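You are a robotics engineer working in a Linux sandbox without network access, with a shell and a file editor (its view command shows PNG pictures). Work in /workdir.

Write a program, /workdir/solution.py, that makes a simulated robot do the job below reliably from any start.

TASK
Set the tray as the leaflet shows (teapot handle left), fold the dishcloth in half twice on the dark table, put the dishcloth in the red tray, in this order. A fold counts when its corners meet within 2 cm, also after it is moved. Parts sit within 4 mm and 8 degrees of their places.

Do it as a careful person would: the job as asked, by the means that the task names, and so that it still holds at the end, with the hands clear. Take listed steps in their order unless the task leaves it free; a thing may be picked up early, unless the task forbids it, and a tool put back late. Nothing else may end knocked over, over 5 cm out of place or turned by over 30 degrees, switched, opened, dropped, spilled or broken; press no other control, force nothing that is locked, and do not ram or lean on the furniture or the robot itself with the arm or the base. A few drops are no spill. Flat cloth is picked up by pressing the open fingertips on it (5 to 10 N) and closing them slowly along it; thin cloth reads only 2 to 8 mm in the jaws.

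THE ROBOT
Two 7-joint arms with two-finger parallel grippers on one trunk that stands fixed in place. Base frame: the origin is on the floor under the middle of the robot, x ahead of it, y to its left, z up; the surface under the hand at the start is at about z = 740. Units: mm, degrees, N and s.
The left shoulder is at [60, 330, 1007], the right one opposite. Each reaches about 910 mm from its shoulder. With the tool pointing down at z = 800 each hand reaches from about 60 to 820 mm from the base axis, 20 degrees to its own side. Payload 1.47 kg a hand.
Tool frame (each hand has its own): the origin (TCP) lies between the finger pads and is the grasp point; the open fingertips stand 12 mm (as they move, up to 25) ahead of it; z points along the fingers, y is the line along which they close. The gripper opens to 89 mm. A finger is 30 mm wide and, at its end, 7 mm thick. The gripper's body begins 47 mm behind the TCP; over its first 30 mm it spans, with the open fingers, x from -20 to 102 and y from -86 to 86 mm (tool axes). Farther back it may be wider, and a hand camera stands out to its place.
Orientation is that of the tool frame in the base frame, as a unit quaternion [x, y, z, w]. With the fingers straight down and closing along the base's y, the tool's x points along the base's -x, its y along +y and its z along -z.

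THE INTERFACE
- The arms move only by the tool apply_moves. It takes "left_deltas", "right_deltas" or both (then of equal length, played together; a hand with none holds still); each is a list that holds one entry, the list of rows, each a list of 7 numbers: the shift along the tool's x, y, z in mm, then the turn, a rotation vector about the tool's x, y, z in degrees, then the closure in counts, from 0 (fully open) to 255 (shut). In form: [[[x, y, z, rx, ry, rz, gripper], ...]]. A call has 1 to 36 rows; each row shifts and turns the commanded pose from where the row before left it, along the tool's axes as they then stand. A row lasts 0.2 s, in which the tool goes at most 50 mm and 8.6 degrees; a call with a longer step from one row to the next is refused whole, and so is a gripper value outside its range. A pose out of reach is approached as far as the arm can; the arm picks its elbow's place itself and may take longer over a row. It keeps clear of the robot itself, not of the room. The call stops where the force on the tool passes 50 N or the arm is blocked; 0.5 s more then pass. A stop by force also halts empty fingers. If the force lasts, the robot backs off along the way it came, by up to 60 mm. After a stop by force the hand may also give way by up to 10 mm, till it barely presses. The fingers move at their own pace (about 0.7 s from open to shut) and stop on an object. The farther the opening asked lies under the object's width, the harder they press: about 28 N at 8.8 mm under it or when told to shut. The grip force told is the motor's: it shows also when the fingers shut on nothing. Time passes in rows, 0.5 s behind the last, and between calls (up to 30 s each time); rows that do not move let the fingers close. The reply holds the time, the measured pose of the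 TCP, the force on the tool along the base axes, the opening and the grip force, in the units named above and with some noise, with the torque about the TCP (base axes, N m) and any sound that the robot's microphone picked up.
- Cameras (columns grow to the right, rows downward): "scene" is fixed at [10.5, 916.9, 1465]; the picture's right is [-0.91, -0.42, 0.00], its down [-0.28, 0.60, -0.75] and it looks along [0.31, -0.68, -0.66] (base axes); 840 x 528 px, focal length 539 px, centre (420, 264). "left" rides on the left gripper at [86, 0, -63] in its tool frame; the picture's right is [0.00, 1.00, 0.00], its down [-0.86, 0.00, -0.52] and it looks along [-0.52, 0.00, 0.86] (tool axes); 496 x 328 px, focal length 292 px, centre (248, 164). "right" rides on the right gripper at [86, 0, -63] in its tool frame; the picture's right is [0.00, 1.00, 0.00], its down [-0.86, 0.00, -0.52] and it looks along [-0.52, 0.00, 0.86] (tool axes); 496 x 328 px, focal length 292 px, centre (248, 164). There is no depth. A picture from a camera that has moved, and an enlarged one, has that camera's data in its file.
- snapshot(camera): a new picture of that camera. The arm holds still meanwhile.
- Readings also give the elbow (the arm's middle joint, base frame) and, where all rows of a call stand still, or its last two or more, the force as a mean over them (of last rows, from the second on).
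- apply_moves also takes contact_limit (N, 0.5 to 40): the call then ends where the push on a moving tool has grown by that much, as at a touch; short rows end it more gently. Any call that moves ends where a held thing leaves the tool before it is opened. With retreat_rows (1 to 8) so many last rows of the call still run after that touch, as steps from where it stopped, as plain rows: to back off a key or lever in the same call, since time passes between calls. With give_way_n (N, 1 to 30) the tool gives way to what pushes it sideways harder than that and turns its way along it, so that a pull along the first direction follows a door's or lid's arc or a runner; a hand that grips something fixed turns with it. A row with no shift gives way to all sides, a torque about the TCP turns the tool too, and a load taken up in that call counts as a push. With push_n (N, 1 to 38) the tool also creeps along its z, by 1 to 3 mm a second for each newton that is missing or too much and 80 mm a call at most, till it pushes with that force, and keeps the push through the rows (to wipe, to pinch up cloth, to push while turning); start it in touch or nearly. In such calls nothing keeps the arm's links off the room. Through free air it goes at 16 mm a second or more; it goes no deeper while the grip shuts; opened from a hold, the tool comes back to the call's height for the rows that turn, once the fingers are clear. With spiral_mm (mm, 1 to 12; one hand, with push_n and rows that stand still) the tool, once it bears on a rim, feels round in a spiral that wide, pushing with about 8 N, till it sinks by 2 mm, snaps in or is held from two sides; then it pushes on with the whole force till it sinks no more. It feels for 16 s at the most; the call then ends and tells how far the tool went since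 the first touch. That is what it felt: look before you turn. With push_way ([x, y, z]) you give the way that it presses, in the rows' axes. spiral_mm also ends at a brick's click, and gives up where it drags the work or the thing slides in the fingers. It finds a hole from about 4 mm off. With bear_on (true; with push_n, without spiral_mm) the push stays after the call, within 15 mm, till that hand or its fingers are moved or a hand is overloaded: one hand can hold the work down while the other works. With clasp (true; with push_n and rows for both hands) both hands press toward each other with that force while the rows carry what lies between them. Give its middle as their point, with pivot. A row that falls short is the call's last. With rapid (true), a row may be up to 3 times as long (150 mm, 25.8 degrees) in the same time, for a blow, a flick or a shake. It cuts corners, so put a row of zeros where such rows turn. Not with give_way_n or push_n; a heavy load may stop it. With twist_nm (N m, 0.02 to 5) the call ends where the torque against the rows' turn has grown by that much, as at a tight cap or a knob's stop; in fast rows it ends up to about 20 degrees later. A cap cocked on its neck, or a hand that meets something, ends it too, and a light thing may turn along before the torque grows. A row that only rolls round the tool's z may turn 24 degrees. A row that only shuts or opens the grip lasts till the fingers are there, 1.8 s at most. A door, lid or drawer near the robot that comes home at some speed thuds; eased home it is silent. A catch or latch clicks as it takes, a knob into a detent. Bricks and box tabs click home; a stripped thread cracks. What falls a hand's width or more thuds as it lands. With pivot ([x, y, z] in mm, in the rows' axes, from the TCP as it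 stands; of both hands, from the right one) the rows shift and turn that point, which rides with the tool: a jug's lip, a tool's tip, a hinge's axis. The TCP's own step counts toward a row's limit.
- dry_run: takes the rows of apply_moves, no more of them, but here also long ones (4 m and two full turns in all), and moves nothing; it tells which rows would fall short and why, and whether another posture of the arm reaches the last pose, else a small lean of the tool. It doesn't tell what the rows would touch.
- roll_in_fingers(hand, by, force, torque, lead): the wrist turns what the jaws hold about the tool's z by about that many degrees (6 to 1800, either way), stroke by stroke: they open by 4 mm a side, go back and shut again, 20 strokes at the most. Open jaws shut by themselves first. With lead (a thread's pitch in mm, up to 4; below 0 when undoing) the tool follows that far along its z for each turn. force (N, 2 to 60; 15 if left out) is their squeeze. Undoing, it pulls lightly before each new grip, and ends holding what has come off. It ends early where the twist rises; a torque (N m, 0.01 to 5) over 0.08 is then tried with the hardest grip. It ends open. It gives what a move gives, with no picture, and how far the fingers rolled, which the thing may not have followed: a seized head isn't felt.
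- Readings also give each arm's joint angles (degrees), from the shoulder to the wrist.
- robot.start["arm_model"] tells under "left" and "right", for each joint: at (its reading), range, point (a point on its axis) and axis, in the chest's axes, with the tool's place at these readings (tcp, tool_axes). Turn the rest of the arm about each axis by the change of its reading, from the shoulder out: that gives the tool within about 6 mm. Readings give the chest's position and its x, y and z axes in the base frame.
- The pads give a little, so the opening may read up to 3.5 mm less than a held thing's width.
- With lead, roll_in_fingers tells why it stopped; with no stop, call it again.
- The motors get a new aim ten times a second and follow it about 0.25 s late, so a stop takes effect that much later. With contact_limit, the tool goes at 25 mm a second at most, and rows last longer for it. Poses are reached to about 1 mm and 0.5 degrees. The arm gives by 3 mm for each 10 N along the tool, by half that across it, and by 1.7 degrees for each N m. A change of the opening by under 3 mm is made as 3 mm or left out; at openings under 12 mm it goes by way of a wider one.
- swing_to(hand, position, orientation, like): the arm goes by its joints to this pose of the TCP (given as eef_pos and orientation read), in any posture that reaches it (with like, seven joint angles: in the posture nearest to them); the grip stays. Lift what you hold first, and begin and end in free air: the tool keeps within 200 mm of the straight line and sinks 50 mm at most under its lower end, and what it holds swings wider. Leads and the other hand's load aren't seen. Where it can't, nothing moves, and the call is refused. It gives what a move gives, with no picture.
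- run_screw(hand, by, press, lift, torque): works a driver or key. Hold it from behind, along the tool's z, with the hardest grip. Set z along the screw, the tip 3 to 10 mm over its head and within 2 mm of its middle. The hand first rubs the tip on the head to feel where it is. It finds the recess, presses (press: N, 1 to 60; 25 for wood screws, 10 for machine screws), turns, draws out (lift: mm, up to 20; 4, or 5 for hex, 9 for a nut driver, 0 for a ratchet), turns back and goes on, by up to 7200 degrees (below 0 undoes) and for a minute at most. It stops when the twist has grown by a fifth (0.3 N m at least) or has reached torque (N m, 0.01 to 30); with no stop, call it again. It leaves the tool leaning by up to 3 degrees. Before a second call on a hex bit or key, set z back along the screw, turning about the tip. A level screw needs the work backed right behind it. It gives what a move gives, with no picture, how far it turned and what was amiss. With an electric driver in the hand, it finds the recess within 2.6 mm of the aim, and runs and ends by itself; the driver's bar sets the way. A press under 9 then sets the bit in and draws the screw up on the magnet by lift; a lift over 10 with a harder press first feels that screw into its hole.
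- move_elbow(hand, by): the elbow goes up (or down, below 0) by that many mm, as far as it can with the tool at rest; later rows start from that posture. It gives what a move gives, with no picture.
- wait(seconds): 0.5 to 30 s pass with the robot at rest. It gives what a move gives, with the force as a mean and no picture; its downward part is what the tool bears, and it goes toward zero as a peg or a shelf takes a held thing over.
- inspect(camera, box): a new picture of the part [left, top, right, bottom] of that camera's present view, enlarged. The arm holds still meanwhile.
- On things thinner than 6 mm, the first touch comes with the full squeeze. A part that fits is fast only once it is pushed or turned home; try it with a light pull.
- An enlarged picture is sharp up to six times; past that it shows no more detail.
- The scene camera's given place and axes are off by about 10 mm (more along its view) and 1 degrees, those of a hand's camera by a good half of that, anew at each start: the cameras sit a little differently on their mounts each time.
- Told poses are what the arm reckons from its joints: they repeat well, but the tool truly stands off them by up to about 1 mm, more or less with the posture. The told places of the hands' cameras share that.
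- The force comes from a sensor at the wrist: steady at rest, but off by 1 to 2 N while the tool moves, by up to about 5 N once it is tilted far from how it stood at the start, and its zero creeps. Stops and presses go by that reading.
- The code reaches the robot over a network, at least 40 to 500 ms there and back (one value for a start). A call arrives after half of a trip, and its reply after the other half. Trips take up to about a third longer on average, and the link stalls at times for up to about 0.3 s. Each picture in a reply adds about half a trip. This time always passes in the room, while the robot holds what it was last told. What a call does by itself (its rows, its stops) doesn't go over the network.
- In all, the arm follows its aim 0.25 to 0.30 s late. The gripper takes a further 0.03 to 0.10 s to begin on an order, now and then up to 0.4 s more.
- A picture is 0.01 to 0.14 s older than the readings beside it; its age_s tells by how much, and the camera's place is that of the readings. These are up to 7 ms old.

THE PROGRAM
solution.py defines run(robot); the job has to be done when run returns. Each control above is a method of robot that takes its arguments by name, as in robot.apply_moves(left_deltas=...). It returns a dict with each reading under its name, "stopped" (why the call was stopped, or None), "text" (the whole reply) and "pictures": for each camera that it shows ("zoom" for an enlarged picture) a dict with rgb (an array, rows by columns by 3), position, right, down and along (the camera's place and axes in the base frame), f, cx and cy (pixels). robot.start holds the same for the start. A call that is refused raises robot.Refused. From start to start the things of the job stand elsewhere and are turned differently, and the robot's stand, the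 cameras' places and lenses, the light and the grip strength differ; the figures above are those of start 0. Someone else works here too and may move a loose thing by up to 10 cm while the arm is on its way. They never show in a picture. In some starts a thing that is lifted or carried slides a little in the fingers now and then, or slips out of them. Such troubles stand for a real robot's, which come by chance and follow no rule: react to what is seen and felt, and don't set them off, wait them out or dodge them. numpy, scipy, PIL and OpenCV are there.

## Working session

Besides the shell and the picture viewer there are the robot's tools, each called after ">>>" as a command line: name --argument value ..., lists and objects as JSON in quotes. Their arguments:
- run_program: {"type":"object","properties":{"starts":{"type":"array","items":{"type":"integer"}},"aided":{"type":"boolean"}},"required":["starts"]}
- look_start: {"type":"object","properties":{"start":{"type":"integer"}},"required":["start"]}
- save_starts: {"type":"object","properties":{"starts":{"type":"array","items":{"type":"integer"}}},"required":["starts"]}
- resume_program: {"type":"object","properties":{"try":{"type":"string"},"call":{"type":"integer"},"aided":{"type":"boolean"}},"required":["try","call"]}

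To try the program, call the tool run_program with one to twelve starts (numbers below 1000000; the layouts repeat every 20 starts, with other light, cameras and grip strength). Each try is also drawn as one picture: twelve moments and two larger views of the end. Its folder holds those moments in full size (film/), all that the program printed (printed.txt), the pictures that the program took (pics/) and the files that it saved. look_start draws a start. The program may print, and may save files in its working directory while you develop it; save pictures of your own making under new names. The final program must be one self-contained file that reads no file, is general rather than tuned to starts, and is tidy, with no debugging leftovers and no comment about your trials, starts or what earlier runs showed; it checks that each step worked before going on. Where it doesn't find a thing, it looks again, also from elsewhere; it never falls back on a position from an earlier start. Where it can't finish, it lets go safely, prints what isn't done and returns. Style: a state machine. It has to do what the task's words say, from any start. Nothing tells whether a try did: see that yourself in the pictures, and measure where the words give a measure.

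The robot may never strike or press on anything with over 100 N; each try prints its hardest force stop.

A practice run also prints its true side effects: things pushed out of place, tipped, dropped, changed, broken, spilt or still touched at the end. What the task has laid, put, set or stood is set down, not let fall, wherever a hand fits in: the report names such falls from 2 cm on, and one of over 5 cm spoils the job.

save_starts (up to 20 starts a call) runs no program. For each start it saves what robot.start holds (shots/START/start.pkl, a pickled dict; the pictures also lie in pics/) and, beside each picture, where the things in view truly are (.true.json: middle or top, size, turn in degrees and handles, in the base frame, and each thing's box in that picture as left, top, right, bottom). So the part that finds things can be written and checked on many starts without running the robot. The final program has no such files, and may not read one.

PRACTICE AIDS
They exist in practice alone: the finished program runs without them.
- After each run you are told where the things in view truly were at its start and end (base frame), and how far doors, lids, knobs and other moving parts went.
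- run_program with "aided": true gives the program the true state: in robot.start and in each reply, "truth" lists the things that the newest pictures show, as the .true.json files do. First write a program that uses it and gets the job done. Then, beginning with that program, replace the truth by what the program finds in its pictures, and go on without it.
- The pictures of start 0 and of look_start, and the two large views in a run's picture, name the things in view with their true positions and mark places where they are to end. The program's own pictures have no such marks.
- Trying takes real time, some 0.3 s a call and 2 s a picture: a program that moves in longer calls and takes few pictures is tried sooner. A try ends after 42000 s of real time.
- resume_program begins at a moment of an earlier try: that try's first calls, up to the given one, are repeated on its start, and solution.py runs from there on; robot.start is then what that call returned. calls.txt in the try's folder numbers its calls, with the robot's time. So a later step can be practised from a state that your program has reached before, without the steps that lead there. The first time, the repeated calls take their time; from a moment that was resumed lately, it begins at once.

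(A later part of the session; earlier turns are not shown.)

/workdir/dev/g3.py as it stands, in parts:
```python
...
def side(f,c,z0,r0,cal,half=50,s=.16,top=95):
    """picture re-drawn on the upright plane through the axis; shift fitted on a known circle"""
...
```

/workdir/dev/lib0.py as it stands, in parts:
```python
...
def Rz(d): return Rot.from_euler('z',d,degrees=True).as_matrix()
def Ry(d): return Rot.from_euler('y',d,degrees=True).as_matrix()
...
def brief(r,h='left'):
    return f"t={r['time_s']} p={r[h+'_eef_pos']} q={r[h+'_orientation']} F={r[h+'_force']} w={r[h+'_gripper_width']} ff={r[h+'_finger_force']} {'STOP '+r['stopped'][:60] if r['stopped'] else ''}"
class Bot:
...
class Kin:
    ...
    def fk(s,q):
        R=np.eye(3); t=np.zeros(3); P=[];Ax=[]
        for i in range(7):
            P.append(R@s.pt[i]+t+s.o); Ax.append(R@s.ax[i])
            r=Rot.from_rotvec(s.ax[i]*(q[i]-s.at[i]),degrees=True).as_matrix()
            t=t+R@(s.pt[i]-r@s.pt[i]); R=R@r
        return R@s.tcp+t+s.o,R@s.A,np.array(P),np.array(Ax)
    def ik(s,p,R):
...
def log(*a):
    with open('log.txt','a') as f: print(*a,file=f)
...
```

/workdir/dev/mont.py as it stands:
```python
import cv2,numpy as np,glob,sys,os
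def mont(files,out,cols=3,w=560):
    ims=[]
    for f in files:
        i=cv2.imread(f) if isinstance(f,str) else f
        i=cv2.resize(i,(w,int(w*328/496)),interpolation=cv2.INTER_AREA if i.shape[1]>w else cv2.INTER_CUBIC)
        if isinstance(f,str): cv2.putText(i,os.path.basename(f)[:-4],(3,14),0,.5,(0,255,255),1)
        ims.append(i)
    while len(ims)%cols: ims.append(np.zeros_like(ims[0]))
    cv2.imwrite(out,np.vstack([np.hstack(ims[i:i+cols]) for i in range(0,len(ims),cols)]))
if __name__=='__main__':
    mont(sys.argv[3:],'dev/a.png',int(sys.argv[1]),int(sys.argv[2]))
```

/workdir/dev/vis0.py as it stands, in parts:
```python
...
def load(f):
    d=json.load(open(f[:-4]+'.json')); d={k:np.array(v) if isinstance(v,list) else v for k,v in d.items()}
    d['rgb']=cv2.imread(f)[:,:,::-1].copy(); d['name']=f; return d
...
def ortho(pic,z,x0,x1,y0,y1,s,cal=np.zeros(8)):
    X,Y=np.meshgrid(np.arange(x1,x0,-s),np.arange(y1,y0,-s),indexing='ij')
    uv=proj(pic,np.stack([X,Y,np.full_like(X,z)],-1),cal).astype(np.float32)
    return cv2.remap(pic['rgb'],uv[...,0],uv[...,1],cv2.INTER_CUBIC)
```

```bash
cd /workdir; for s in 2 7 8 9 10 11 16 18; do grep -vE "laid" runs/019_start$s/log.txt | sed 1,2{/pinch/d} | cut -c1-110| tr -d ' ' | tr '\n' ' '; echo; done; f=""; for s in 2 8 9 18; do f="$f $(ls runs/019_start$s/pics/*_right.png | tail -7)"; done; python3 dev/mont.py 7 240 $f
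```

```text
START25422666260 fold1e1[[-5,2],[1,2]]e2[[11,-273],[17,-273]]max275top758.0 pinchz[742.8,742.1][744.1,744.1]w[3.1,6.1][3.1,6.1] liftede1[[-6,2],[6,3]]e2[[5,-224],[17,-223]]max226top791.0 asymN,F[2,-3] fold2e1[[-9,11],[4,1]]e2[[-13,-5],[0,-15]]max16top773.0 pinchz[742.9][744.5]w[10.7][10.1] liftede1[[-9,11],[6,13]]e2[[-13,-2],[2,0]]max15top802.0 w[10.1] traye1[[-19,6],[0,18]]e2[[-12,-5],[7,7]]max19top782.0 
START754224662610 fold1e1[[-6,2],[-1,3]]e2[[2,-274],[7,-273]]max276top758.0 pinchz[744.1,741.6][745.0,742.4]w[4.0,4.8][4.0,4.8] liftede1[[-8,3],[4,3]]e2[[-3,-223],[9,-223]]max226top791.0 asymN,F[3,-3] fold2e1[[-10,12],[11,-1]]e2[[-13,-4],[8,-17]]max19top768.0 pinchz[742.2][743.3]w[5.3][3.3] liftede1[[-11,10],[41,10]]e2[[-13,-5],[39,-5]]max42top801.0 w[3.3] traye1[[-9,1],[42,12]]e2[[-13,-4],[38,7]]max43top775.0 
START86222956260 fold1e1[[-6,8],[-11,8]]e2[[20,-273],[15,-273]]max282top770.0 pinchz[743.1,742.1][749.4,747.3]w[3.9,12.0][3.9,12.0] liftede1[[-8,8],[-17,15]]e2[[18,-217],[9,-210]]max226top796.0 asymN,F[8,-17] fold2e1[[-75,-44],[-94,59]]e2[[13,-97],[-6,6]]max111top768.0 pinchz[742.9][746.1]w[6.0][3.6] liftede1[[-78,-41],[-89,61]]e2[[8,-93],[-3,9]]max108top800.0 w[3.6] traye1[[-77,23],[-90,37]]e2[[7,0],[-6,14]]max98top796.0 
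START970289763010 fold1e1[[-5,1],[2,1]]e2[[-2,-273],[5,-273]]max274top758.0 STOP56.2stoppedinrow3(righthand):theheldthingleftthetool;thecommandedposeisnowthemeasured pinchz[743.5,742.0][748.3,747.0]w[27.6,27.9][4.0,4.0] liftede1[[-9,-6],[5,2]]e2[[-22,-210],[-8,-202]]max211top798.0 asymN,F[11,15] fold2e1[[-18,16],[4,4]]e2[[-40,-4],[-18,-16]]max40top767.0 pinchz[742.5][744.4]w[7.8][7.1] liftede1[[-20,16],[9,0]]e2[[-41,4],[-12,-12]]max41top812.0 w[7.1] traye1[[-23,7],[10,1]]e2[[-41,0],[-8,-6]]max41top797.0 
START106228676300 fold1e1[[-6,1],[0,4]]e2[[0,-274],[6,-271]]max275top758.0 pinchz[743.5,743.1][749.3,745.6]w[3.3,6.3][3.0,6.3] liftede1[[-10,1],[6,0]]e2[[-29,-184],[-13,-185]]max186top798.0 asymN,F[-6,-7] fold2e1[[-11,3],[3,-2]]e2[[-36,-1],[-22,-6]]max36top776.0 pinchz[743.2][745.1]w[6.3][4.8] liftede1[[-10,5],[14,-4]]e2[[-35,2],[-11,-7]]max35top804.0 w[4.8] traye1[[-12,3],[13,-2]]e2[[-31,-3],[-6,-8]]max31top782.0 
START117034666300 fold1e1[[-6,7],[-9,7]]e2[[21,-273],[18,-273]]max281top771.0 pinchz[743.3,741.8][745.4,743.0]w[8.1,12.7][3.2,12.7] liftede1[[-12,-1],[-13,16]]e2[[12,-225],[11,-208]]max225top794.0 asymN,F[1,-15] fold2e1[[-47,-29],[-65,46]]e2[[10,-68],[-8,7]]max79top777.0 pinchz[742.2][745.0]w[5.7][5.7] liftede1[[-67,2],[-59,40]]e2[[-8,-30],[0,8]]max71top810.0 w[5.7] traye1[[-47,2],[-60,26]]e2[[-4,-6],[-17,18]]max67top787.0 
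START1654284763410 fold1e1[[-3,2],[-1,5]]e2[[3,-274],[5,-271]]max276top758.0 pinchz[744.2,741.6][746.1,744.2]w[7.6,7.2][3.2,5.0] liftede1[[-5,1],[6,10]]e2[[-20,-224],[-9,-215]]max225top791.0 asymN,F[1,-10] fold2e1[[-17,17],[16,6]]e2[[-52,-13],[-19,-24]]max53top784.0 pinchz[742.5][745.3]w[5.8][4.7] liftede1[[-16,15],[20,7]]e2[[-51,-18],[-15,-26]]max54top823.0 w[4.7] traye1[[-21,17],[20,7]]e2[[-52,-18],[-11,-28]]max55top803.0 
START1862226662610 fold1e1[[-5,1],[1,2]]e2[[10,-273],[16,-272]]max274top758.0 pinchz[742.8,742.2][744.5,745.9]w[4.1,8.1][4.1,7.8] liftede1[[-7,1],[3,18]]e2[[1,-218],[11,-201]]max219top794.0 asymN,F[1,-18] fold2e1[[-15,13],[1,26]]e2[[-1,-9],[15,4]]max26top767.0 pinchz[742.8][744.9]w[10.7][10.4] liftede1[[-14,4],[3,17]]e2[[-1,-6],[16,7]]max18top805.0 w[10.4] traye1[[-18,-2],[4,15]]e2[[0,-6],[22,11]]max25top785.0 
```

View /workdir/dev/a.png

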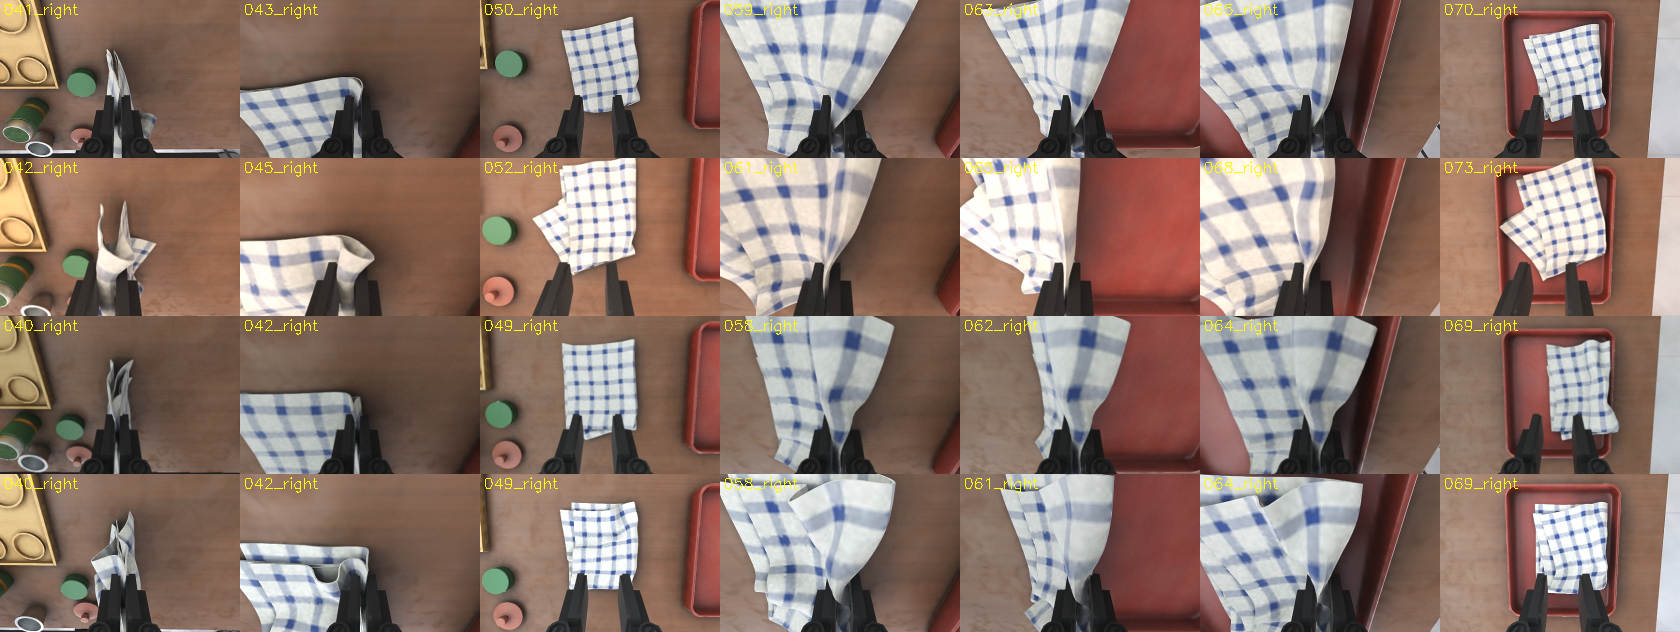

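```bash
cd /workdir; cat dev/vis0.py; cat dev/mont.py; ls runs/019_start2/pics | grep png | tr '\n' ' '
```

```text
import numpy as np,cv2,json,glob
from scipy.spatial.transform import Rotation as Rot
from scipy.optimize import least_squares
from scipy.ndimage import map_coordinates,gaussian_filter
def load(f):
    d=json.load(open(f[:-4]+'.json')); d={k:np.array(v) if isinstance(v,list) else v for k,v in d.items()}
    d['rgb']=cv2.imread(f)[:,:,::-1].copy(); d['name']=f; return d
def proj(pic,P,cal=np.zeros(8)):
    A=np.array([pic['right'],pic['down'],pic['along']])
    q=((np.asarray(P,float)-pic['position'])@A.T-cal[:3])@Rot.from_rotvec(cal[3:6],degrees=True).as_matrix()
    n=q[...,:2]/q[...,2:]
    n=n*(1+cal[6]/100+cal[7]/100*(n**2).sum(-1,keepdims=True))
    return n*pic['f']+[pic['cx']-.5,pic['cy']-.5]
def ortho(pic,z,x0,x1,y0,y1,s,cal=np.zeros(8)):
    X,Y=np.meshgrid(np.arange(x1,x0,-s),np.arange(y1,y0,-s),indexing='ij')
    uv=proj(pic,np.stack([X,Y,np.full_like(X,z)],-1),cal).astype(np.float32)
    return cv2.remap(pic['rgb'],uv[...,0],uv[...,1],cv2.INTER_CUBIC)
import cv2,numpy as np,glob,sys,os
def mont(files,out,cols=3,w=560):
    ims=[]
    for f in files:
        i=cv2.imread(f) if isinstance(f,str) else f
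        i=cv2.resize(i,(w,int(w*328/496)),interpolation=cv2.INTER_AREA if i.shape[1]>w else cv2.INTER_CUBIC)
        if isinstance(f,str): cv2.putText(i,os.path.basename(f)[:-4],(3,14),0,.5,(0,255,255),1)
        ims.append(i)
    while len(ims)%cols: ims.append(np.zeros_like(ims[0]))
    cv2.imwrite(out,np.vstack([np.hstack(ims[i:i+cols]) for i in range(0,len(ims),cols)]))
if __name__=='__main__':
    mont(sys.argv[3:],'dev/a.png',int(sys.argv[1]),int(sys.argv[2]))
000_left.png 000_right.png 000_scene.png 012_zoom.png 013_right.png 016_right.png 023_right.png 035_left.png 036_right.png 040_zoom.png 041_right.png 043_right.png 050_right.png 059_right.png 063_right.png 065_right.png 070_right.png 
```

```bash
cd /workdir; cat > dev/t2.py <<'E'
import sys; sys.path.insert(0,'dev')
from vis0 import *
ims=[]
for s in (2,8,9,16):
    t=[x for x in json.load(open(f'shots/{s}/pics/000_right.true.json')) if 'cloth' in x['name']] if 0 else None
for s,(cx,cy) in ((2,(500,-230)),(9,(450,-130)),(10,(400,-30)),(16,(500,-130))):
    f=sorted(glob.glob(f'runs/019_start{s}/pics/*_right.png'))[3]
    p=load(f); ims.append(ortho(p,743,cx-120,cx+120,cy-180,cy+180,.5))
cv2.imwrite('dev/a.png',np.vstack([np.hstack(ims[:2]),np.hstack(ims[2:])])[:,:,::-1])
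E
python3 dev/t2.py
```

```text
(no output)
```

View /workdir/dev/a.png

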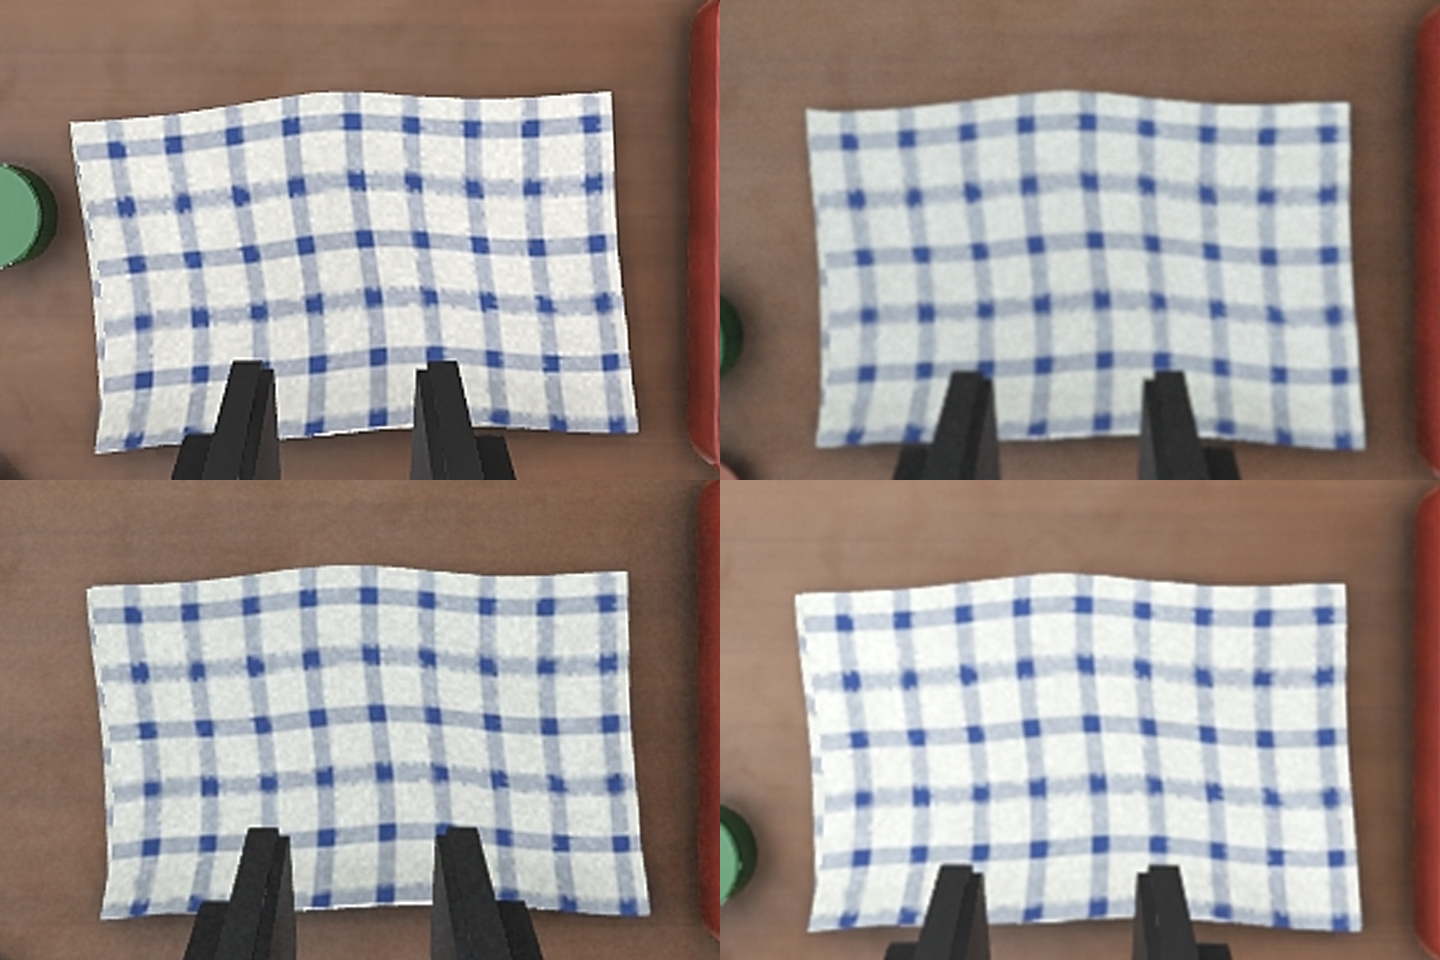

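```bash
cd /workdir; cat > dev/t3.py <<'E'
import sys,re; sys.path.insert(0,'dev')
from vis0 import *
def cmask(im):
    f=cv2.GaussianBlur(im.astype(np.float32),(0,0),1)+8
    q=np.log(f[...,2]/f[...,0]); t=np.percentile(q,20)
    return (q-t>.3).astype(np.uint8),f
for s in (2,7,9,10,16,18):
    f=sorted(glob.glob(f'runs/019_start{s}/pics/*_right.png'))[3]
    p=load(f); c=p['position']+p['along']*(743-p['position'][2])/p['along'][2]
    im=ortho(p,743,c[0]-120,c[0]+120,c[1]-180,c[1]+180,.5); m,fl=cmask(im)
    m&=(fl.sum(2)>230)
    n,l,st,_=cv2.connectedComponentsWithStats(m); k=l[200,360]; m=(l==k).astype(np.uint8)
    cn=max(cv2.findContours(m,0,1)[0],key=len)[:,0]; P=np.c_[-cn[:,1],-cn[:,0]]*.5
    FL=P[(P@[1,1]).argmax()];FR=P[(P@[1,-1]).argmax()]
    ey=(FL-FR)/np.linalg.norm(FL-FR); ex=np.array([ey[1],-ey[0]]); Q=(P-(FL+FR)/2)@np.c_[ex,ey]
    o=[]
    for x in (-10,-21,-40,-80,-120,-135,-145,-155):
        q=Q[abs(Q[:,0]-x)<3,1]; o.append(round((q.max()+q.min())/2,1))
    print(s,np.linalg.norm(FL-FR).round(),o,'bulge',Q[abs(Q[:,1])<20,0].max().round(1),'len',[Q[abs(Q[:,1]-y)<5,0].min().round() for y in (120,0,-120)])
E
python3 dev/t3.py
```

```text
2 270.0 [np.float64(-0.2), np.float64(-0.5), np.float64(-1.1), np.float64(-2.7), np.float64(-4.5), np.float64(-4.9), np.float64(-4.6), np.float64(-4.3)] bulge 8.7 len [np.float64(-165.0), np.float64(-162.0), np.float64(-169.0)]
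7 271.0 [np.float64(-0.2), np.float64(-0.2), np.float64(-1.0), np.float64(-2.5), np.float64(-3.7), np.float64(-4.8), np.float64(-4.9), np.float64(-4.6)] bulge 8.6 len [np.float64(-167.0), np.float64(-163.0), np.float64(-171.0)]
9 270.0 [np.float64(-0.1), np.float64(-0.3), np.float64(-0.9), np.float64(-2.5), np.float64(-4.4), np.float64(-5.0), np.float64(-4.7), np.float64(-5.0)] bulge 8.8 len [np.float64(-168.0), np.float64(-165.0), np.float64(-172.0)]
10 269.0 [np.float64(0.0), np.float64(-0.1), np.float64(-1.0), np.float64(-2.2), np.float64(-3.7), np.float64(-4.2), np.float64(-4.3), np.float64(-3.8)] bulge 7.8 len [np.float64(-166.0), np.float64(-164.0), np.float64(-172.0)]
16 273.0 [np.float64(-0.1), np.float64(-0.2), np.float64(-0.9), np.float64(-2.7), np.float64(-4.3), np.float64(-5.3), np.float64(-5.1), np.float64(-4.7)] bulge 8.5 len [np.float64(-168.0), np.float64(-165.0), np.float64(-172.0)]
18 275.0 [np.float64(-0.7), np.float64(-0.8), np.float64(-1.5), np.float64(-3.1), np.float64(-4.6), np.float64(-5.1), np.float64(-5.3), np.float64(-5.0)] bulge 8.1 len [np.float64(-171.0), np.float64(-167.0), np.float64(-175.0)]
```

```bash
cd /workdir; cat dev/t1.py | head -30; cat dev/g2.py | head -90; python3 - <<'E'
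import json,glob
for f in glob.glob('shots/8/pics/*scene.true.json'):
    for x in json.load(open(f)): 
        if x['name'] in('tea tray leaflet','clay teapot','red tray','towel basket'): print(x)
E
```

```text
import json,pickle,numpy as np,cv2
for s in range(20):
    D={}
    for cam in ('scene','left','right'):
        for t in json.load(open(f'shots/{s}/pics/000_{cam}.true.json'))['things']:
            D[(t['name'],str(t.get('centre',t.get('top'))))]=t
    st=pickle.load(open(f'shots/{s}/start.pkl','rb'))
    print('==',s, st['left_eef_pos'],st['right_eef_pos'], st['pictures']['scene']['position'], st['chest position'], st['pictures']['left']['f'],st['pictures']['right']['f'])
    o=''
    for t in D.values():
        if 'corners' in t: o+=f" cloth{[[int(c[0]),int(c[1])] for c in t['corners']]}"
        else:
            c=t.get('centre',t.get('top'))
            o+=f" {t['name'].replace('tasting ','').replace('tea ','')}({c[0]:.0f},{c[1]:.0f}"+(f";{t['yaw']:.0f})" if t['name'] in('clay teapot','bamboo tea tray','tea tray leaflet','red tray') else ')')
    print(o)
exec(open('dev/vis0.py').read())
np.set_printoptions(precision=2,suppress=True,linewidth=160)
D='runs/005_start9/pics/'
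fs=sorted(glob.glob(D+'*left.png'))[1:]
pics=[load(f) for f in fs]
zs={int(f[-12:-9]):load(f) for f in glob.glob(D+'*zoom.png')}
def meas(pic,c,r,z,cal,kind,rng,n=72,ch=None,w=1.5):
    a=np.arange(n)*2*np.pi/n; u=np.stack([np.cos(a),np.sin(a),0*a],1); t=np.arange(-rng-3,rng+3.01,.1)
    P=np.array([c[0],c[1],z])+u[:,None]*(r+t)[None,:,None]
    uv=proj(pic,P,cal); g=pic['rgb'].astype(float)@(np.array([.3,.5,.2]) if ch is None else np.array(ch))
    ok=((uv>1)&(uv<[494,326])).all((1,2))
    I=map_coordinates(g,[uv[...,1],uv[...,0]],order=1)
    from scipy.ndimage import gaussian_filter1d as gf
    if kind=='ridge': S=-gf(I,w*7,1,order=2)*(w*7)**2; ok&=I.min(1)>60
    else: S=kind*gf(I,4,1,order=1)*10
    S=S[:,30:-30]; k=S.argmax(1); ok&=(k>0)&(k<S.shape[1]-1)&(S.max(1)>(3 if kind=='ridge' else 8))
    return a[ok],uv[np.arange(n),k+30][ok]
def back(pic,uv,z,cal):
    n=(uv-[pic['cx']-.5,pic['cy']-.5])/pic['f']; m=n.copy()
    for _ in range(4): m=n/(1+cal[6]/100+cal[7]/100*(m**2).sum(-1,keepdims=True))
    A=np.array([pic['right'],pic['down'],pic['along']])
    d=np.c_[m,np.ones(len(m))]@Rot.from_rotvec(cal[3:6],degrees=True).as_matrix().T@A
    o=pic['position']+cal[:3]@A
    return (o+d*((z-o[2])/d[:,2])[:,None])[:,:2]
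# circles: name: [x,y,z,r], kind, channel
C={'pot':[569,245,751,33.5],'cad':[575,138,751,28]}
for i,y in enumerate((95.5,32,-32,-95.5)): C[f'c{i}']=[483,225+y,751,23.3]
offs=[(-6,4),(-5,-2),(1,-3),(7,-1)]
obs=[]
cal=np.zeros(8)
for p,o in zip(pics[:4],offs):
    for k,c in C.items():
        cc=np.array(c[:2])+o
        for rng in (5,3,2):
            a,uv=meas(p,cc,c[3],751,cal,'ridge',rng); Q=back(p,uv,751,cal)
            cc=least_squares(lambda x:np.linalg.norm(Q-x,axis=1)-c[3],cc,loss='cauchy',f_scale=.5).x
        obs.append((p,k,uv))
def solve(obs,C,cal,free,zfix={}):
    ks=list(C)
    def f(x):
        cl=cal.copy(); cl[:free]=x[:free]; cs=dict(zip(ks,x[free:].reshape(-1,4)))
        return np.concatenate([(np.linalg.norm(back(p,uv,cs[k][2],cl)-cs[k][:2],axis=1)-cs[k][3])*250/(p['position'][2]+cl[:3]@np.array([p['right'],p['down'],p['along']])[:,2]-cs[k][2]) for p,k,uv in obs]+[cl[:3]/5*.3,cl[3:6]/.5*.3]+[[(cs[k][2]-z)*5 for k,z in zfix.items()]]+[np.ravel([(cs[k]-C[k])*.02 for k in ks])])
    s=least_squares(f,np.r_[cal[:free],np.ravel([C[k] for k in ks])],loss='soft_l1',f_scale=.4)
    cl=cal.copy(); cl[:free]=s.x[:free]
    print('rms',np.median(abs(s.fun))*1.48,'cal',cl)
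    return cl,dict(zip(ks,s.x[free:].reshape(-1,4)))
cal,C=solve(obs,C,cal,6,{k:751 for k in C}); cal0=cal
for k in C: print(k,C[k])
W=[.3,.5,.2]
E={'str_o':([321,150,776,29.5],-1,W),'str_i':([321,150,776,23.7],1,W),'cadtop':([405,152,810,21.5],-1,[1,0,0]),'cadlid':([400,66,760,25],-1,[0,1,0]),
 'lid':([314,62,749,29.5],-1,[1,0,0]),'pot_i':([355,311,804,27],1,[1,0,0]),'pot_o':([355,311,804,34],-1,[0,1,0]),'cup':([390,400,790,24],-1,W),'cup_i':([390,400,790,21],1,W),'cup2':([514,423,790,24],-1,W)}
for k in E: C[k]=np.array(E[k][0],float)
allp=pics+[zs[i] for i in zs if 10<i<58]
for it,rng in enumerate((5,3,1.5,1.2)):
    obs=[]
    for p in allp:
        for k,c in C.items():
            a,uv=meas(p,c[:2],c[3],c[2],cal,E[k][1] if k in E else 'ridge',rng if k in E else min(rng,2),ch=E[k][2] if k in E else None)
            if len(a)>45: obs.append((p,k,uv))
    cal,C=solve(obs,C,cal,6 if it<2 else 8,{'str_o':776,'cup':790,'cadlid':760} if it else {k:C[k][2] for k in C})
for k in C: print(k,C[k],sum(o[1]==k for o in obs))
for p,k,uv in obs:
    if k in('str_o','pot','cup'):
        Q=back(p,uv,C[k][2],cal); s=least_squares(lambda x:np.linalg.norm(Q-x[:2],axis=1)-x[2],C[k][[0,1,3]],loss='cauchy',f_scale=.5)
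        print(p['name'][-12:-4],k,s.x-C[k][[0,1,3]],end=' | ')
import pickle; pickle.dump((cal,C),open('dev/cal9.pkl','wb'))Traceback (most recent call last):
  File "<stdin>", line 4, in <module>
TypeError: string indices must be integers, not 'str'
```

```bash
cd /workdir; python3 - <<'E'
import json,glob,numpy as np
for s in range(20):
    D={}
    for cam in ('scene','left','right'):
        for t in json.load(open(f'shots/{s}/pics/000_{cam}.true.json'))['things']:
            D[(t['name'],str(t.get('centre',t.get('top'))))]=t
    T=list(D.values())
    if s==8: print([t for t in T if t['name'] in('tea tray leaflet','clay teapot')])
    tray=[np.array(t['centre'][:2]) for t in T if t['name']=='bamboo tea tray']; lf=[t for t in T if 'leaflet' in t['name']]
    if not tray: print(s,'no tray'); continue
    tray=tray[0]; o=f'{s} tray{tray.astype(int).tolist()} '
    parts=[t for t in T if any(k in t['name'] for k in('cup','teapot','caddy','strainer'))]
    if lf:
        c=np.array(lf[0]['centre'][:2]); a=np.radians(lf[0]['yaw']+90); ex=np.array([np.cos(a),np.sin(a)]); ey=np.array([-ex[1],ex[0]])
        d=[(np.hypot(max(abs((np.array(t['centre'][:2])-c)@ex)-96,0),max(abs((np.array(t['centre'][:2])-c)@ey)-210,0)),t['name'][-6:],(np.array(t['centre'][:2])-c).astype(int).tolist()) for t in parts]
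        o+=f'leaf{(c-tray).astype(int).tolist()} {lf[0]["yaw"]+90:.0f} near {min(d)[0]:.0f} {min(d)[1:]}'
    r=[np.hypot(t['centre'][0]-60,t['centre'][1]-330) for t in parts]
    P=np.array([t['centre'][:2] for t in parts]); dd=np.linalg.norm(P[:,None]-P,axis=2)+np.eye(len(P))*999
    print(o,len(parts),f'r {min(r):.0f}..{max(r):.0f} gap {dd.min():.0f}',(P.min(0)-tray).astype(int),(P.max(0)-tray).astype(int))
E
```

```text
0 tray[485, 225] leaf[270, -77] 0 near 142 ('ng cup', [-214, 289]) 9 r 241..493 gap 83 [-238 -170] [ 56 312]
1 tray[585, 225]  9 r 309..715 gap 91 [-258 -165] [187 317]
2 tray[585, 125] leaf[241, 38] -4 near 150 ('ng cup', [-236, 156]) 9 r 282..589 gap 95 [-246 -178] [  6 306]
3 tray[535, 175] leaf[264, 20] 1 near 63 ('ng cup', [-162, 188]) 9 r 296..579 gap 82 [-255 -158] [102 311]
4 tray[485, 225] leaf[200, 68] 0 near 78 ('ng cup', [-174, 194]) 9 r 240..478 gap 82 [-226 -174] [ 26 283]
5 tray[585, 125]  9 r 286..648 gap 80 [-247 -186] [ 50 254]
6 tray[485, 225] leaf[216, -16] 3 near 83 ('ng cup', [-70, 290]) 9 r 236..595 gap 76 [-223 -150] [146 303]
7 tray[585, 275]  9 r 303..620 gap 78 [-254 -153] [ 60 313]
[{'name': 'clay teapot', 'centre': [324.0, 327.0, 772.0], 'size': [117.0, 141.0, 64.0], 'yaw': -3.0, 'tilt': 0, 'foot_top_z': [740.0, 804.0]}, {'name': 'tea tray leaflet', 'centre': [762.0, 263.0, 873.0], 'size': [420.0, 193.0, 265.0], 'yaw': -84.0, 'tilt': 0, 'foot_top_z': [740.0, 1005.0], 'box': [300, 227, 496, 328]}]
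8 tray[535, 275] leaf[227, -12] 6 near 94 ('ng cup', [-133, 292]) 9 r 264..612 gap 86 [-236 -182] [ 94 280]
9 tray[535, 225]  9 r 284..550 gap 84 [-221 -163] [ 63 320]
10 tray[485, 325] leaf[236, 1] -6 near 60 ('ng cup', [-71, 279]) 9 r 188..651 gap 82 [-254 -155] [165 298]
11 tray[585, 275]  9 r 305..672 gap 82 [-254 -181] [ 96 311]
12 tray[485, 275] leaf[267, -73] 3 near 78 ('ng cup', [-113, 282]) 9 r 234..599 gap 82 [-239 -174] [154 298]
13 tray[585, 125] leaf[222, -94] 6 near 144 ('ng cup', [-242, 272]) 9 r 300..669 gap 83 [-245 -182] [135 312]
14 tray[485, 225] leaf[234, -104] -10 near 110 ('ng cup', [-95, 327]) 9 r 213..576 gap 89 [-238 -160] [139 309]
15 tray[535, 325] leaf[247, -73] 3 near 80 ('ng cup', [-161, 263]) 9 r 276..591 gap 84 [-248 -159] [ 86 299]
16 tray[585, 225]  9 r 311..556 gap 81 [-241 -170] [ -2 295]
17 tray[485, 225] leaf[233, -135] -6 near 72 ('ng cup', [-12, 285]) 9 r 212..648 gap 83 [-233 -164] [221 289]
18 tray[585, 125] leaf[239, -21] 9 near 193 ('ng cup', [-257, 336]) 9 r 297..526 gap 77 [-248 -170] [-18 315]
19 tray[585, 225]  9 r 287..649 gap 86 [-254 -184] [117 302]
```

```bash
mkdir -p /workdir/src; cd /workdir; python3 - <<'E'
import pickle,numpy as np
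exec(open('dev/lib0.py').read())
st=pickle.load(open('shots/8/start.pkl','rb'))
print([k for k in st])
for h,p,y in (('left',[420,420,1020],180),('right',[400,-520,1020],150)):
    print(Kin(st,h).ik(np.array(p,float),Rz(y)@DOWN).round())
k=Kin(st,'left')
for r,z,t in ((180,800,0),(200,800,0),(180,900,0),(150,800,-15),(690,800,0),(700,800,0),(680,900,0),(760,800,20),(740,900,20),(400,1170,31),(250,1100,31),(330,1000,25),(250,1000,25)):
    R=Ry(-t)@Rz(180)@DOWN; p=np.array([60+r,330,z]); q=k.ik(p,R); print(r,z,t,q.round(),np.linalg.norm(k.fk(q)[0]-p).round(1),R[:,2].round(2))
E
cat > src/a_core.py <<'E'
"""Sets the tea tray, folds the dishcloth twice and lays it in the red tray.

Lengths are in mm and angles in degrees, in the robot's base frame.
"""
from dataclasses import dataclass, replace
from typing import NamedTuple

import cv2
import numpy as np
from scipy.ndimage import gaussian_filter1d, map_coordinates
from scipy.optimize import least_squares
from scipy.spatial.transform import Rotation

TABLE = 740.0
X, Y, Z = np.eye(3)


class Trouble(Exception):
    """A step did not go as it should."""


# ---------------------------------------------------------------- geometry

def way(angle):
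    """The level unit vector at this angle from the base's x axis."""
    a = np.radians(angle)
    return np.stack([np.cos(a), np.sin(a), 0 * a], -1)


def heading(v):
    return float(np.degrees(np.arctan2(v[1], v[0])))


def wrap(angle):
    return (angle + 180) % 360 - 180


def at(p, z):
    return np.array([p[0], p[1], z], float)


def apart(p, q):
    """The level distance between two points."""
    return float(np.hypot(p[0] - q[0], p[1] - q[1]))


def turned(points, angle):
    return Rotation.from_euler('z', angle, degrees=True).apply(points)


@dataclass(frozen=True)
class Pose:
    """A pose of the tool. With all angles zero it points down, its camera toward the robot."""
    p: np.ndarray
    yaw: float
    pitch: float = 0.0
    roll: float = 0.0

    DOWN = np.diag([-1.0, 1.0, -1.0])

    @classmethod
    def read(cls, position, quaternion):
        turn = Rotation.from_matrix(Rotation.from_quat(quaternion).as_matrix() @ cls.DOWN)
        return cls(np.array(position, float), *turn.as_euler('ZYX', degrees=True))

    @property
    def axes(self):
        return Rotation.from_euler('ZYX', [self.yaw, self.pitch, self.roll], degrees=True).as_matrix() @ self.DOWN

    def shifted(self, by):
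        return replace(self, p=self.p + by)

    def raised_to(self, z):
        return replace(self, p=at(self.p, z))

    def to_base(self, points):
        return np.asarray(points) @ self.axes.T + self.p


# ---------------------------------------------------------------- the hand

CAMERA_PLACE = np.array([86.0, 0.0, -63.0])
CAMERA_AIM = np.array([-0.5175, 0.0, 0.8557])
OPEN = 89.0


def fingertip(width):
    """How far the fingertips stand ahead of the TCP at this opening."""
    return float(np.interp(width, [0, 8, 19, 37, 54, 72, 89], [24.8, 25.5, 25.7, 24.8, 22.7, 18.7, 12.7]))


def tips_at(point, width, yaw, pitch=0.0, roll=0.0):
    """The pose that brings the middle of the fingertips to this point."""
    pose = Pose(np.asarray(point, float), yaw, pitch, roll)
    return pose.shifted(-pose.axes[:, 2] * fingertip(width))


def camera_at(target, distance, yaw, pitch):
    """The pose from which the hand camera looks at the target."""
    pose = Pose(np.asarray(target, float), yaw, pitch)
    return pose.shifted(-pose.axes @ (CAMERA_PLACE + CAMERA_AIM * distance))


def finger_points(width):
    """Points on the outside of the finger on the tool's +y side."""
    return np.array([(x, width / 2 + y, fingertip(width) - back)
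                     for back, thick in ((0, 8), (18, 17), (38, 30), (55, 40))
                     for x in (-15, 0, 15) for y in (0, thick)], float)


def hand_points(width):
    """Points on the outside of fingers, gripper body, camera and wrist, in the tool frame."""
    finger = finger_points(width)
    body = [(x, y, z) for z in (-47, -90) for x in np.linspace(-30, 102, 5) for y in np.linspace(-86, 86, 7)
            if abs(y) < 60 or x < 40]
    wrist = [65 * way(a) + z * Z for a in range(0, 360, 45) for z in (-130, -190, -250)]
    return np.vstack([finger, finger * [1, -1, 1], body, wrist])


class Step(NamedTuple):
    """One leg of a move: the pose and the opening to reach (None keeps them), in so many rows at least."""
    pose: Pose = None
    width: float = None
    rows: int = 1


class Arm:
    """One arm: its readings, its reach and the correction of its camera's mount."""

    def __init__(self, rig, name, shoulder, rest, rest_joints):
        self.rig, self.name = rig, name
        self.shoulder, self.rest, self.rest_joints = np.array(shoulder, float), rest, rest_joints
        self.asked = OPEN
        self.mount = np.zeros(6)

    def reading(self, key):
        return self.rig.reply[f'{self.name}_{key}']

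    @property
    def pose(self):
        return Pose.read(self.reading('eef_pos'), self.reading('orientation'))

    @property
    def width(self):
        return self.reading('gripper_width')

    def polar(self, pose):
        """Bearing and distance of the wrist from the shoulder, and the hand's turn against the bearing."""
        wrist = pose.p - 247 * pose.axes[:, 2] - self.shoulder
        return heading(wrist), float(np.hypot(*wrist[:2])), (pose.yaw - heading(wrist)) % 360

    def reaches(self, pose):
        _, radius, turn = self.polar(pose)
        rise = pose.p[2] - 247 * pose.axes[2, 2] - self.shoulder[2]
        return radius > 195 and np.hypot(radius, rise) < 685 and 30 <= turn <= 330

    def between(self, start, end, share):
        """The pose part way along a straight move; the wrist never turns through its stop."""
        (a, _, turn_a), (b, _, turn_b) = self.polar(start), self.polar(end)
        return Pose(start.p + (end.p - start.p) * share, start.yaw + (b + turn_b - a - turn_a) * share,
                    start.pitch + (end.pitch - start.pitch) * share, start.roll + (end.roll - start.roll) * share)

    def route(self, start, end, legs=6):
        """Poses from start to end that keep the wrist away from the shoulder's axis."""
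        poses = [self.between(start, end, k / legs) for k in range(1, legs)]
        least = min(230, self.polar(start)[1], self.polar(end)[1])
        return [q.shifted(way(self.polar(q)[0]) * max(0, least - self.polar(q)[1])) for q in poses] + [end]

    def move(self, *steps, **options):
        return self.rig.move({self: steps}, **options)

    def settle(self, pose):
        """Takes out what is left of the error at the end of a move."""
        for _ in range(2):
            if np.linalg.norm(self.pose.p - pose.p) > 0.5:
                self.move(pose, hold=1)

    def go_to_rest(self):
        """Swings the empty hand, from free air, into the rest posture."""
        robot = self.rig.robot
        try:
            self.rig.reply = robot.swing_to(hand=self.name, position=self.rest.p.tolist(), like=self.rest_joints,
                                            orientation=Rotation.from_matrix(self.rest.axes).as_quat().tolist())
        except robot.Refused:
            self.move(*self.route(self.pose, self.rest))

    def look(self):
        reply = self.rig.robot.snapshot(camera=self.name)
        return View(reply['pictures'][self.name], self)


class Rig:
    """Both arms, and the moves that they make."""

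    def __init__(self, robot):
        self.robot, self.reply = robot, robot.start
        self.left = Arm(self, 'left', (60, 330, 1007), Pose(np.array([420.0, 420, 1020]), 180),
                        [-14, -17, 0, 133, 0, 64, -14])
        self.right = Arm(self, 'right', (60, -330, 1007), Pose(np.array([400.0, -520, 1020]), 150),
                         [-29, -13, 0, 130, 0, 63, 0])

    def move(self, paths, pace=45.0, hold=0, **options):
        """Runs the arms' steps side by side, pace mm a row. Returns why the move stopped, if it did."""
        paths = {arm: [s if isinstance(s, Step) else Step(s) for s in steps] for arm, steps in paths.items()}
        poses = {arm: arm.pose for arm in paths}
        rows = {arm: [] for arm in paths}
        for steps in zip(*paths.values()):
            count = max(self._rows_needed(arm, poses[arm], step, pace) for arm, step in zip(paths, steps))
            for arm, step in zip(paths, steps):
                rows[arm] += self._rows(arm, poses[arm], step, count)
                poses[arm] = step.pose or poses[arm]
                arm.asked = arm.asked if step.width is None else step.width
        for arm in paths:
            rows[arm] += self._rows(arm, poses[arm], Step(), hold)
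        for first in range(0, len(rows[arm]), 36):
            self.reply = self.robot.apply_moves(
                **{f'{arm.name}_deltas': [rows[arm][first:first + 36]] for arm in paths}, **options)
            if self.reply['stopped']:
                return self.reply['stopped']
        if 'push_n' not in options and any(np.linalg.norm(arm.pose.p - poses[arm].p) > 12 for arm in paths):
            return 'the move fell short'
        return None

    @staticmethod
    def _rows_needed(arm, start, step, pace):
        end = arm.between(start, step.pose or start, 1)
        turn = np.hypot(end.yaw - start.yaw, abs(end.pitch - start.pitch) + abs(end.roll - start.roll))
        return int(max(step.rows, np.ceil(np.linalg.norm(end.p - start.p) / pace), np.ceil(turn / 8)))

    @staticmethod
    def _rows(arm, start, step, count):
        rows, last = [], start
        for k in range(1, count + 1):
            pose = arm.between(start, step.pose or start, k / count)
            width = arm.asked if step.width is None else arm.asked + (step.width - arm.asked) * k / count
            turn = Rotation.from_matrix(last.axes.T @ pose.axes).as_rotvec(degrees=True)
            closure = float(np.clip((OPEN - width) * 255 / OPEN, 0, 255))
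            rows.append([*((pose.p - last.p) @ last.axes).tolist(), *turn.tolist(), closure])
            last = pose
        return rows


# ---------------------------------------------------------------- pictures

class View:
    """A picture of a hand camera, with the means to measure in it."""

    def __init__(self, picture, arm):
        self.arm, self.pose, self.width = arm, arm.pose, arm.width
        self.rgb = np.asarray(picture['rgb'], np.float32)
        self.told_place = np.array(picture['position'], float)
        self.told_axes = np.array([picture['right'], picture['down'], picture['along']], float)
        self.f, self.centre = picture['f'], np.array([picture['cx'] - 0.5, picture['cy'] - 0.5])

    def camera(self, mount=None):
        mount = self.arm.mount if mount is None else mount
        return (self.told_place + mount[:3] @ self.told_axes,
                Rotation.from_rotvec(mount[3:], degrees=True).as_matrix().T @ self.told_axes)

    def project(self, points):
        place, axes = self.camera()
        q = (np.asarray(points) - place) @ axes.T
        return q[..., :2] / np.maximum(q[..., 2:], 1) * self.f + self.centre

    def onto(self, pixels, z, mount=None):
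        """Where the rays of these pixels meet the level z."""
        place, axes = self.camera(mount)
        rays = (np.asarray(pixels) - self.centre) / self.f @ axes[:2] + axes[2]
        return place + rays * ((z - place[2]) / rays[..., 2])[..., None]
E
```

```text
['stopped', 'text', 'time_s', 'left_eef_pos', 'left_orientation', 'left_force', 'left_ft_torque', 'left_gripper_width', 'left_finger_force', 'left_joint angles', 'left_elbow', 'right_eef_pos', 'right_orientation', 'right_force', 'right_ft_torque', 'right_gripper_width', 'right_finger_force', 'right_joint angles', 'right_elbow', 'chest position', 'chest axes', 'pictures', 'arm_model']
[-14. -21.   0. 129.  -0.  72. -14.]
[-29. -17.   0. 126.   0.  71.   1.]
180 800 0 [  0. -51.   0. 186.  -0.  45.   0.] 0.1 [ 0.  0. -1.]
200 800 0 [  0. -41.   0. 182.  -0.  39.   0.] 0.0 [ 0.  0. -1.]
180 900 0 [  0. -66.   0. 173.  -0.  73.   0.] 0.0 [ 0.  0. -1.]
150 800 -15 [  0. -38.   0. 178.   0.  55.   0.] 0.0 [-0.26  0.   -0.97]
690 800 0 [ 0. 56.  0. 60. -0. 64.  0.] 0.1 [ 0.  0. -1.]
700 800 0 [ 0. 59.  0. 54. -0. 67.  0.] 0.0 [ 0.  0. -1.]
680 900 0 [ 0. 48.  0. 58. -0. 74.  0.] 0.4 [ 0.  0. -1.]
760 800 20 [ 0. 57.  0. 66. -0. 38.  0.] 0.2 [ 0.34  0.   -0.94]
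740 900 20 [ 0. 44.  0. 71. -0. 45.  0.] 0.4 [ 0.34  0.   -0.94]
400 1170 31 [  0. -37.   0. 129.  -0.  58.   0.] 0.0 [ 0.52  0.   -0.86]
250 1100 31 [  0. -74.   0. 154.  -0.  69.   0.] 0.0 [ 0.52  0.   -0.86]
330 1000 25 [  0. -50.   0. 160.  -0.  45.   0.] 0.0 [ 0.42  0.   -0.91]
250 1000 25 [  0. -75.   0. 168.  -0.  62.   0.] 0.0 [ 0.42  0.   -0.91]
```

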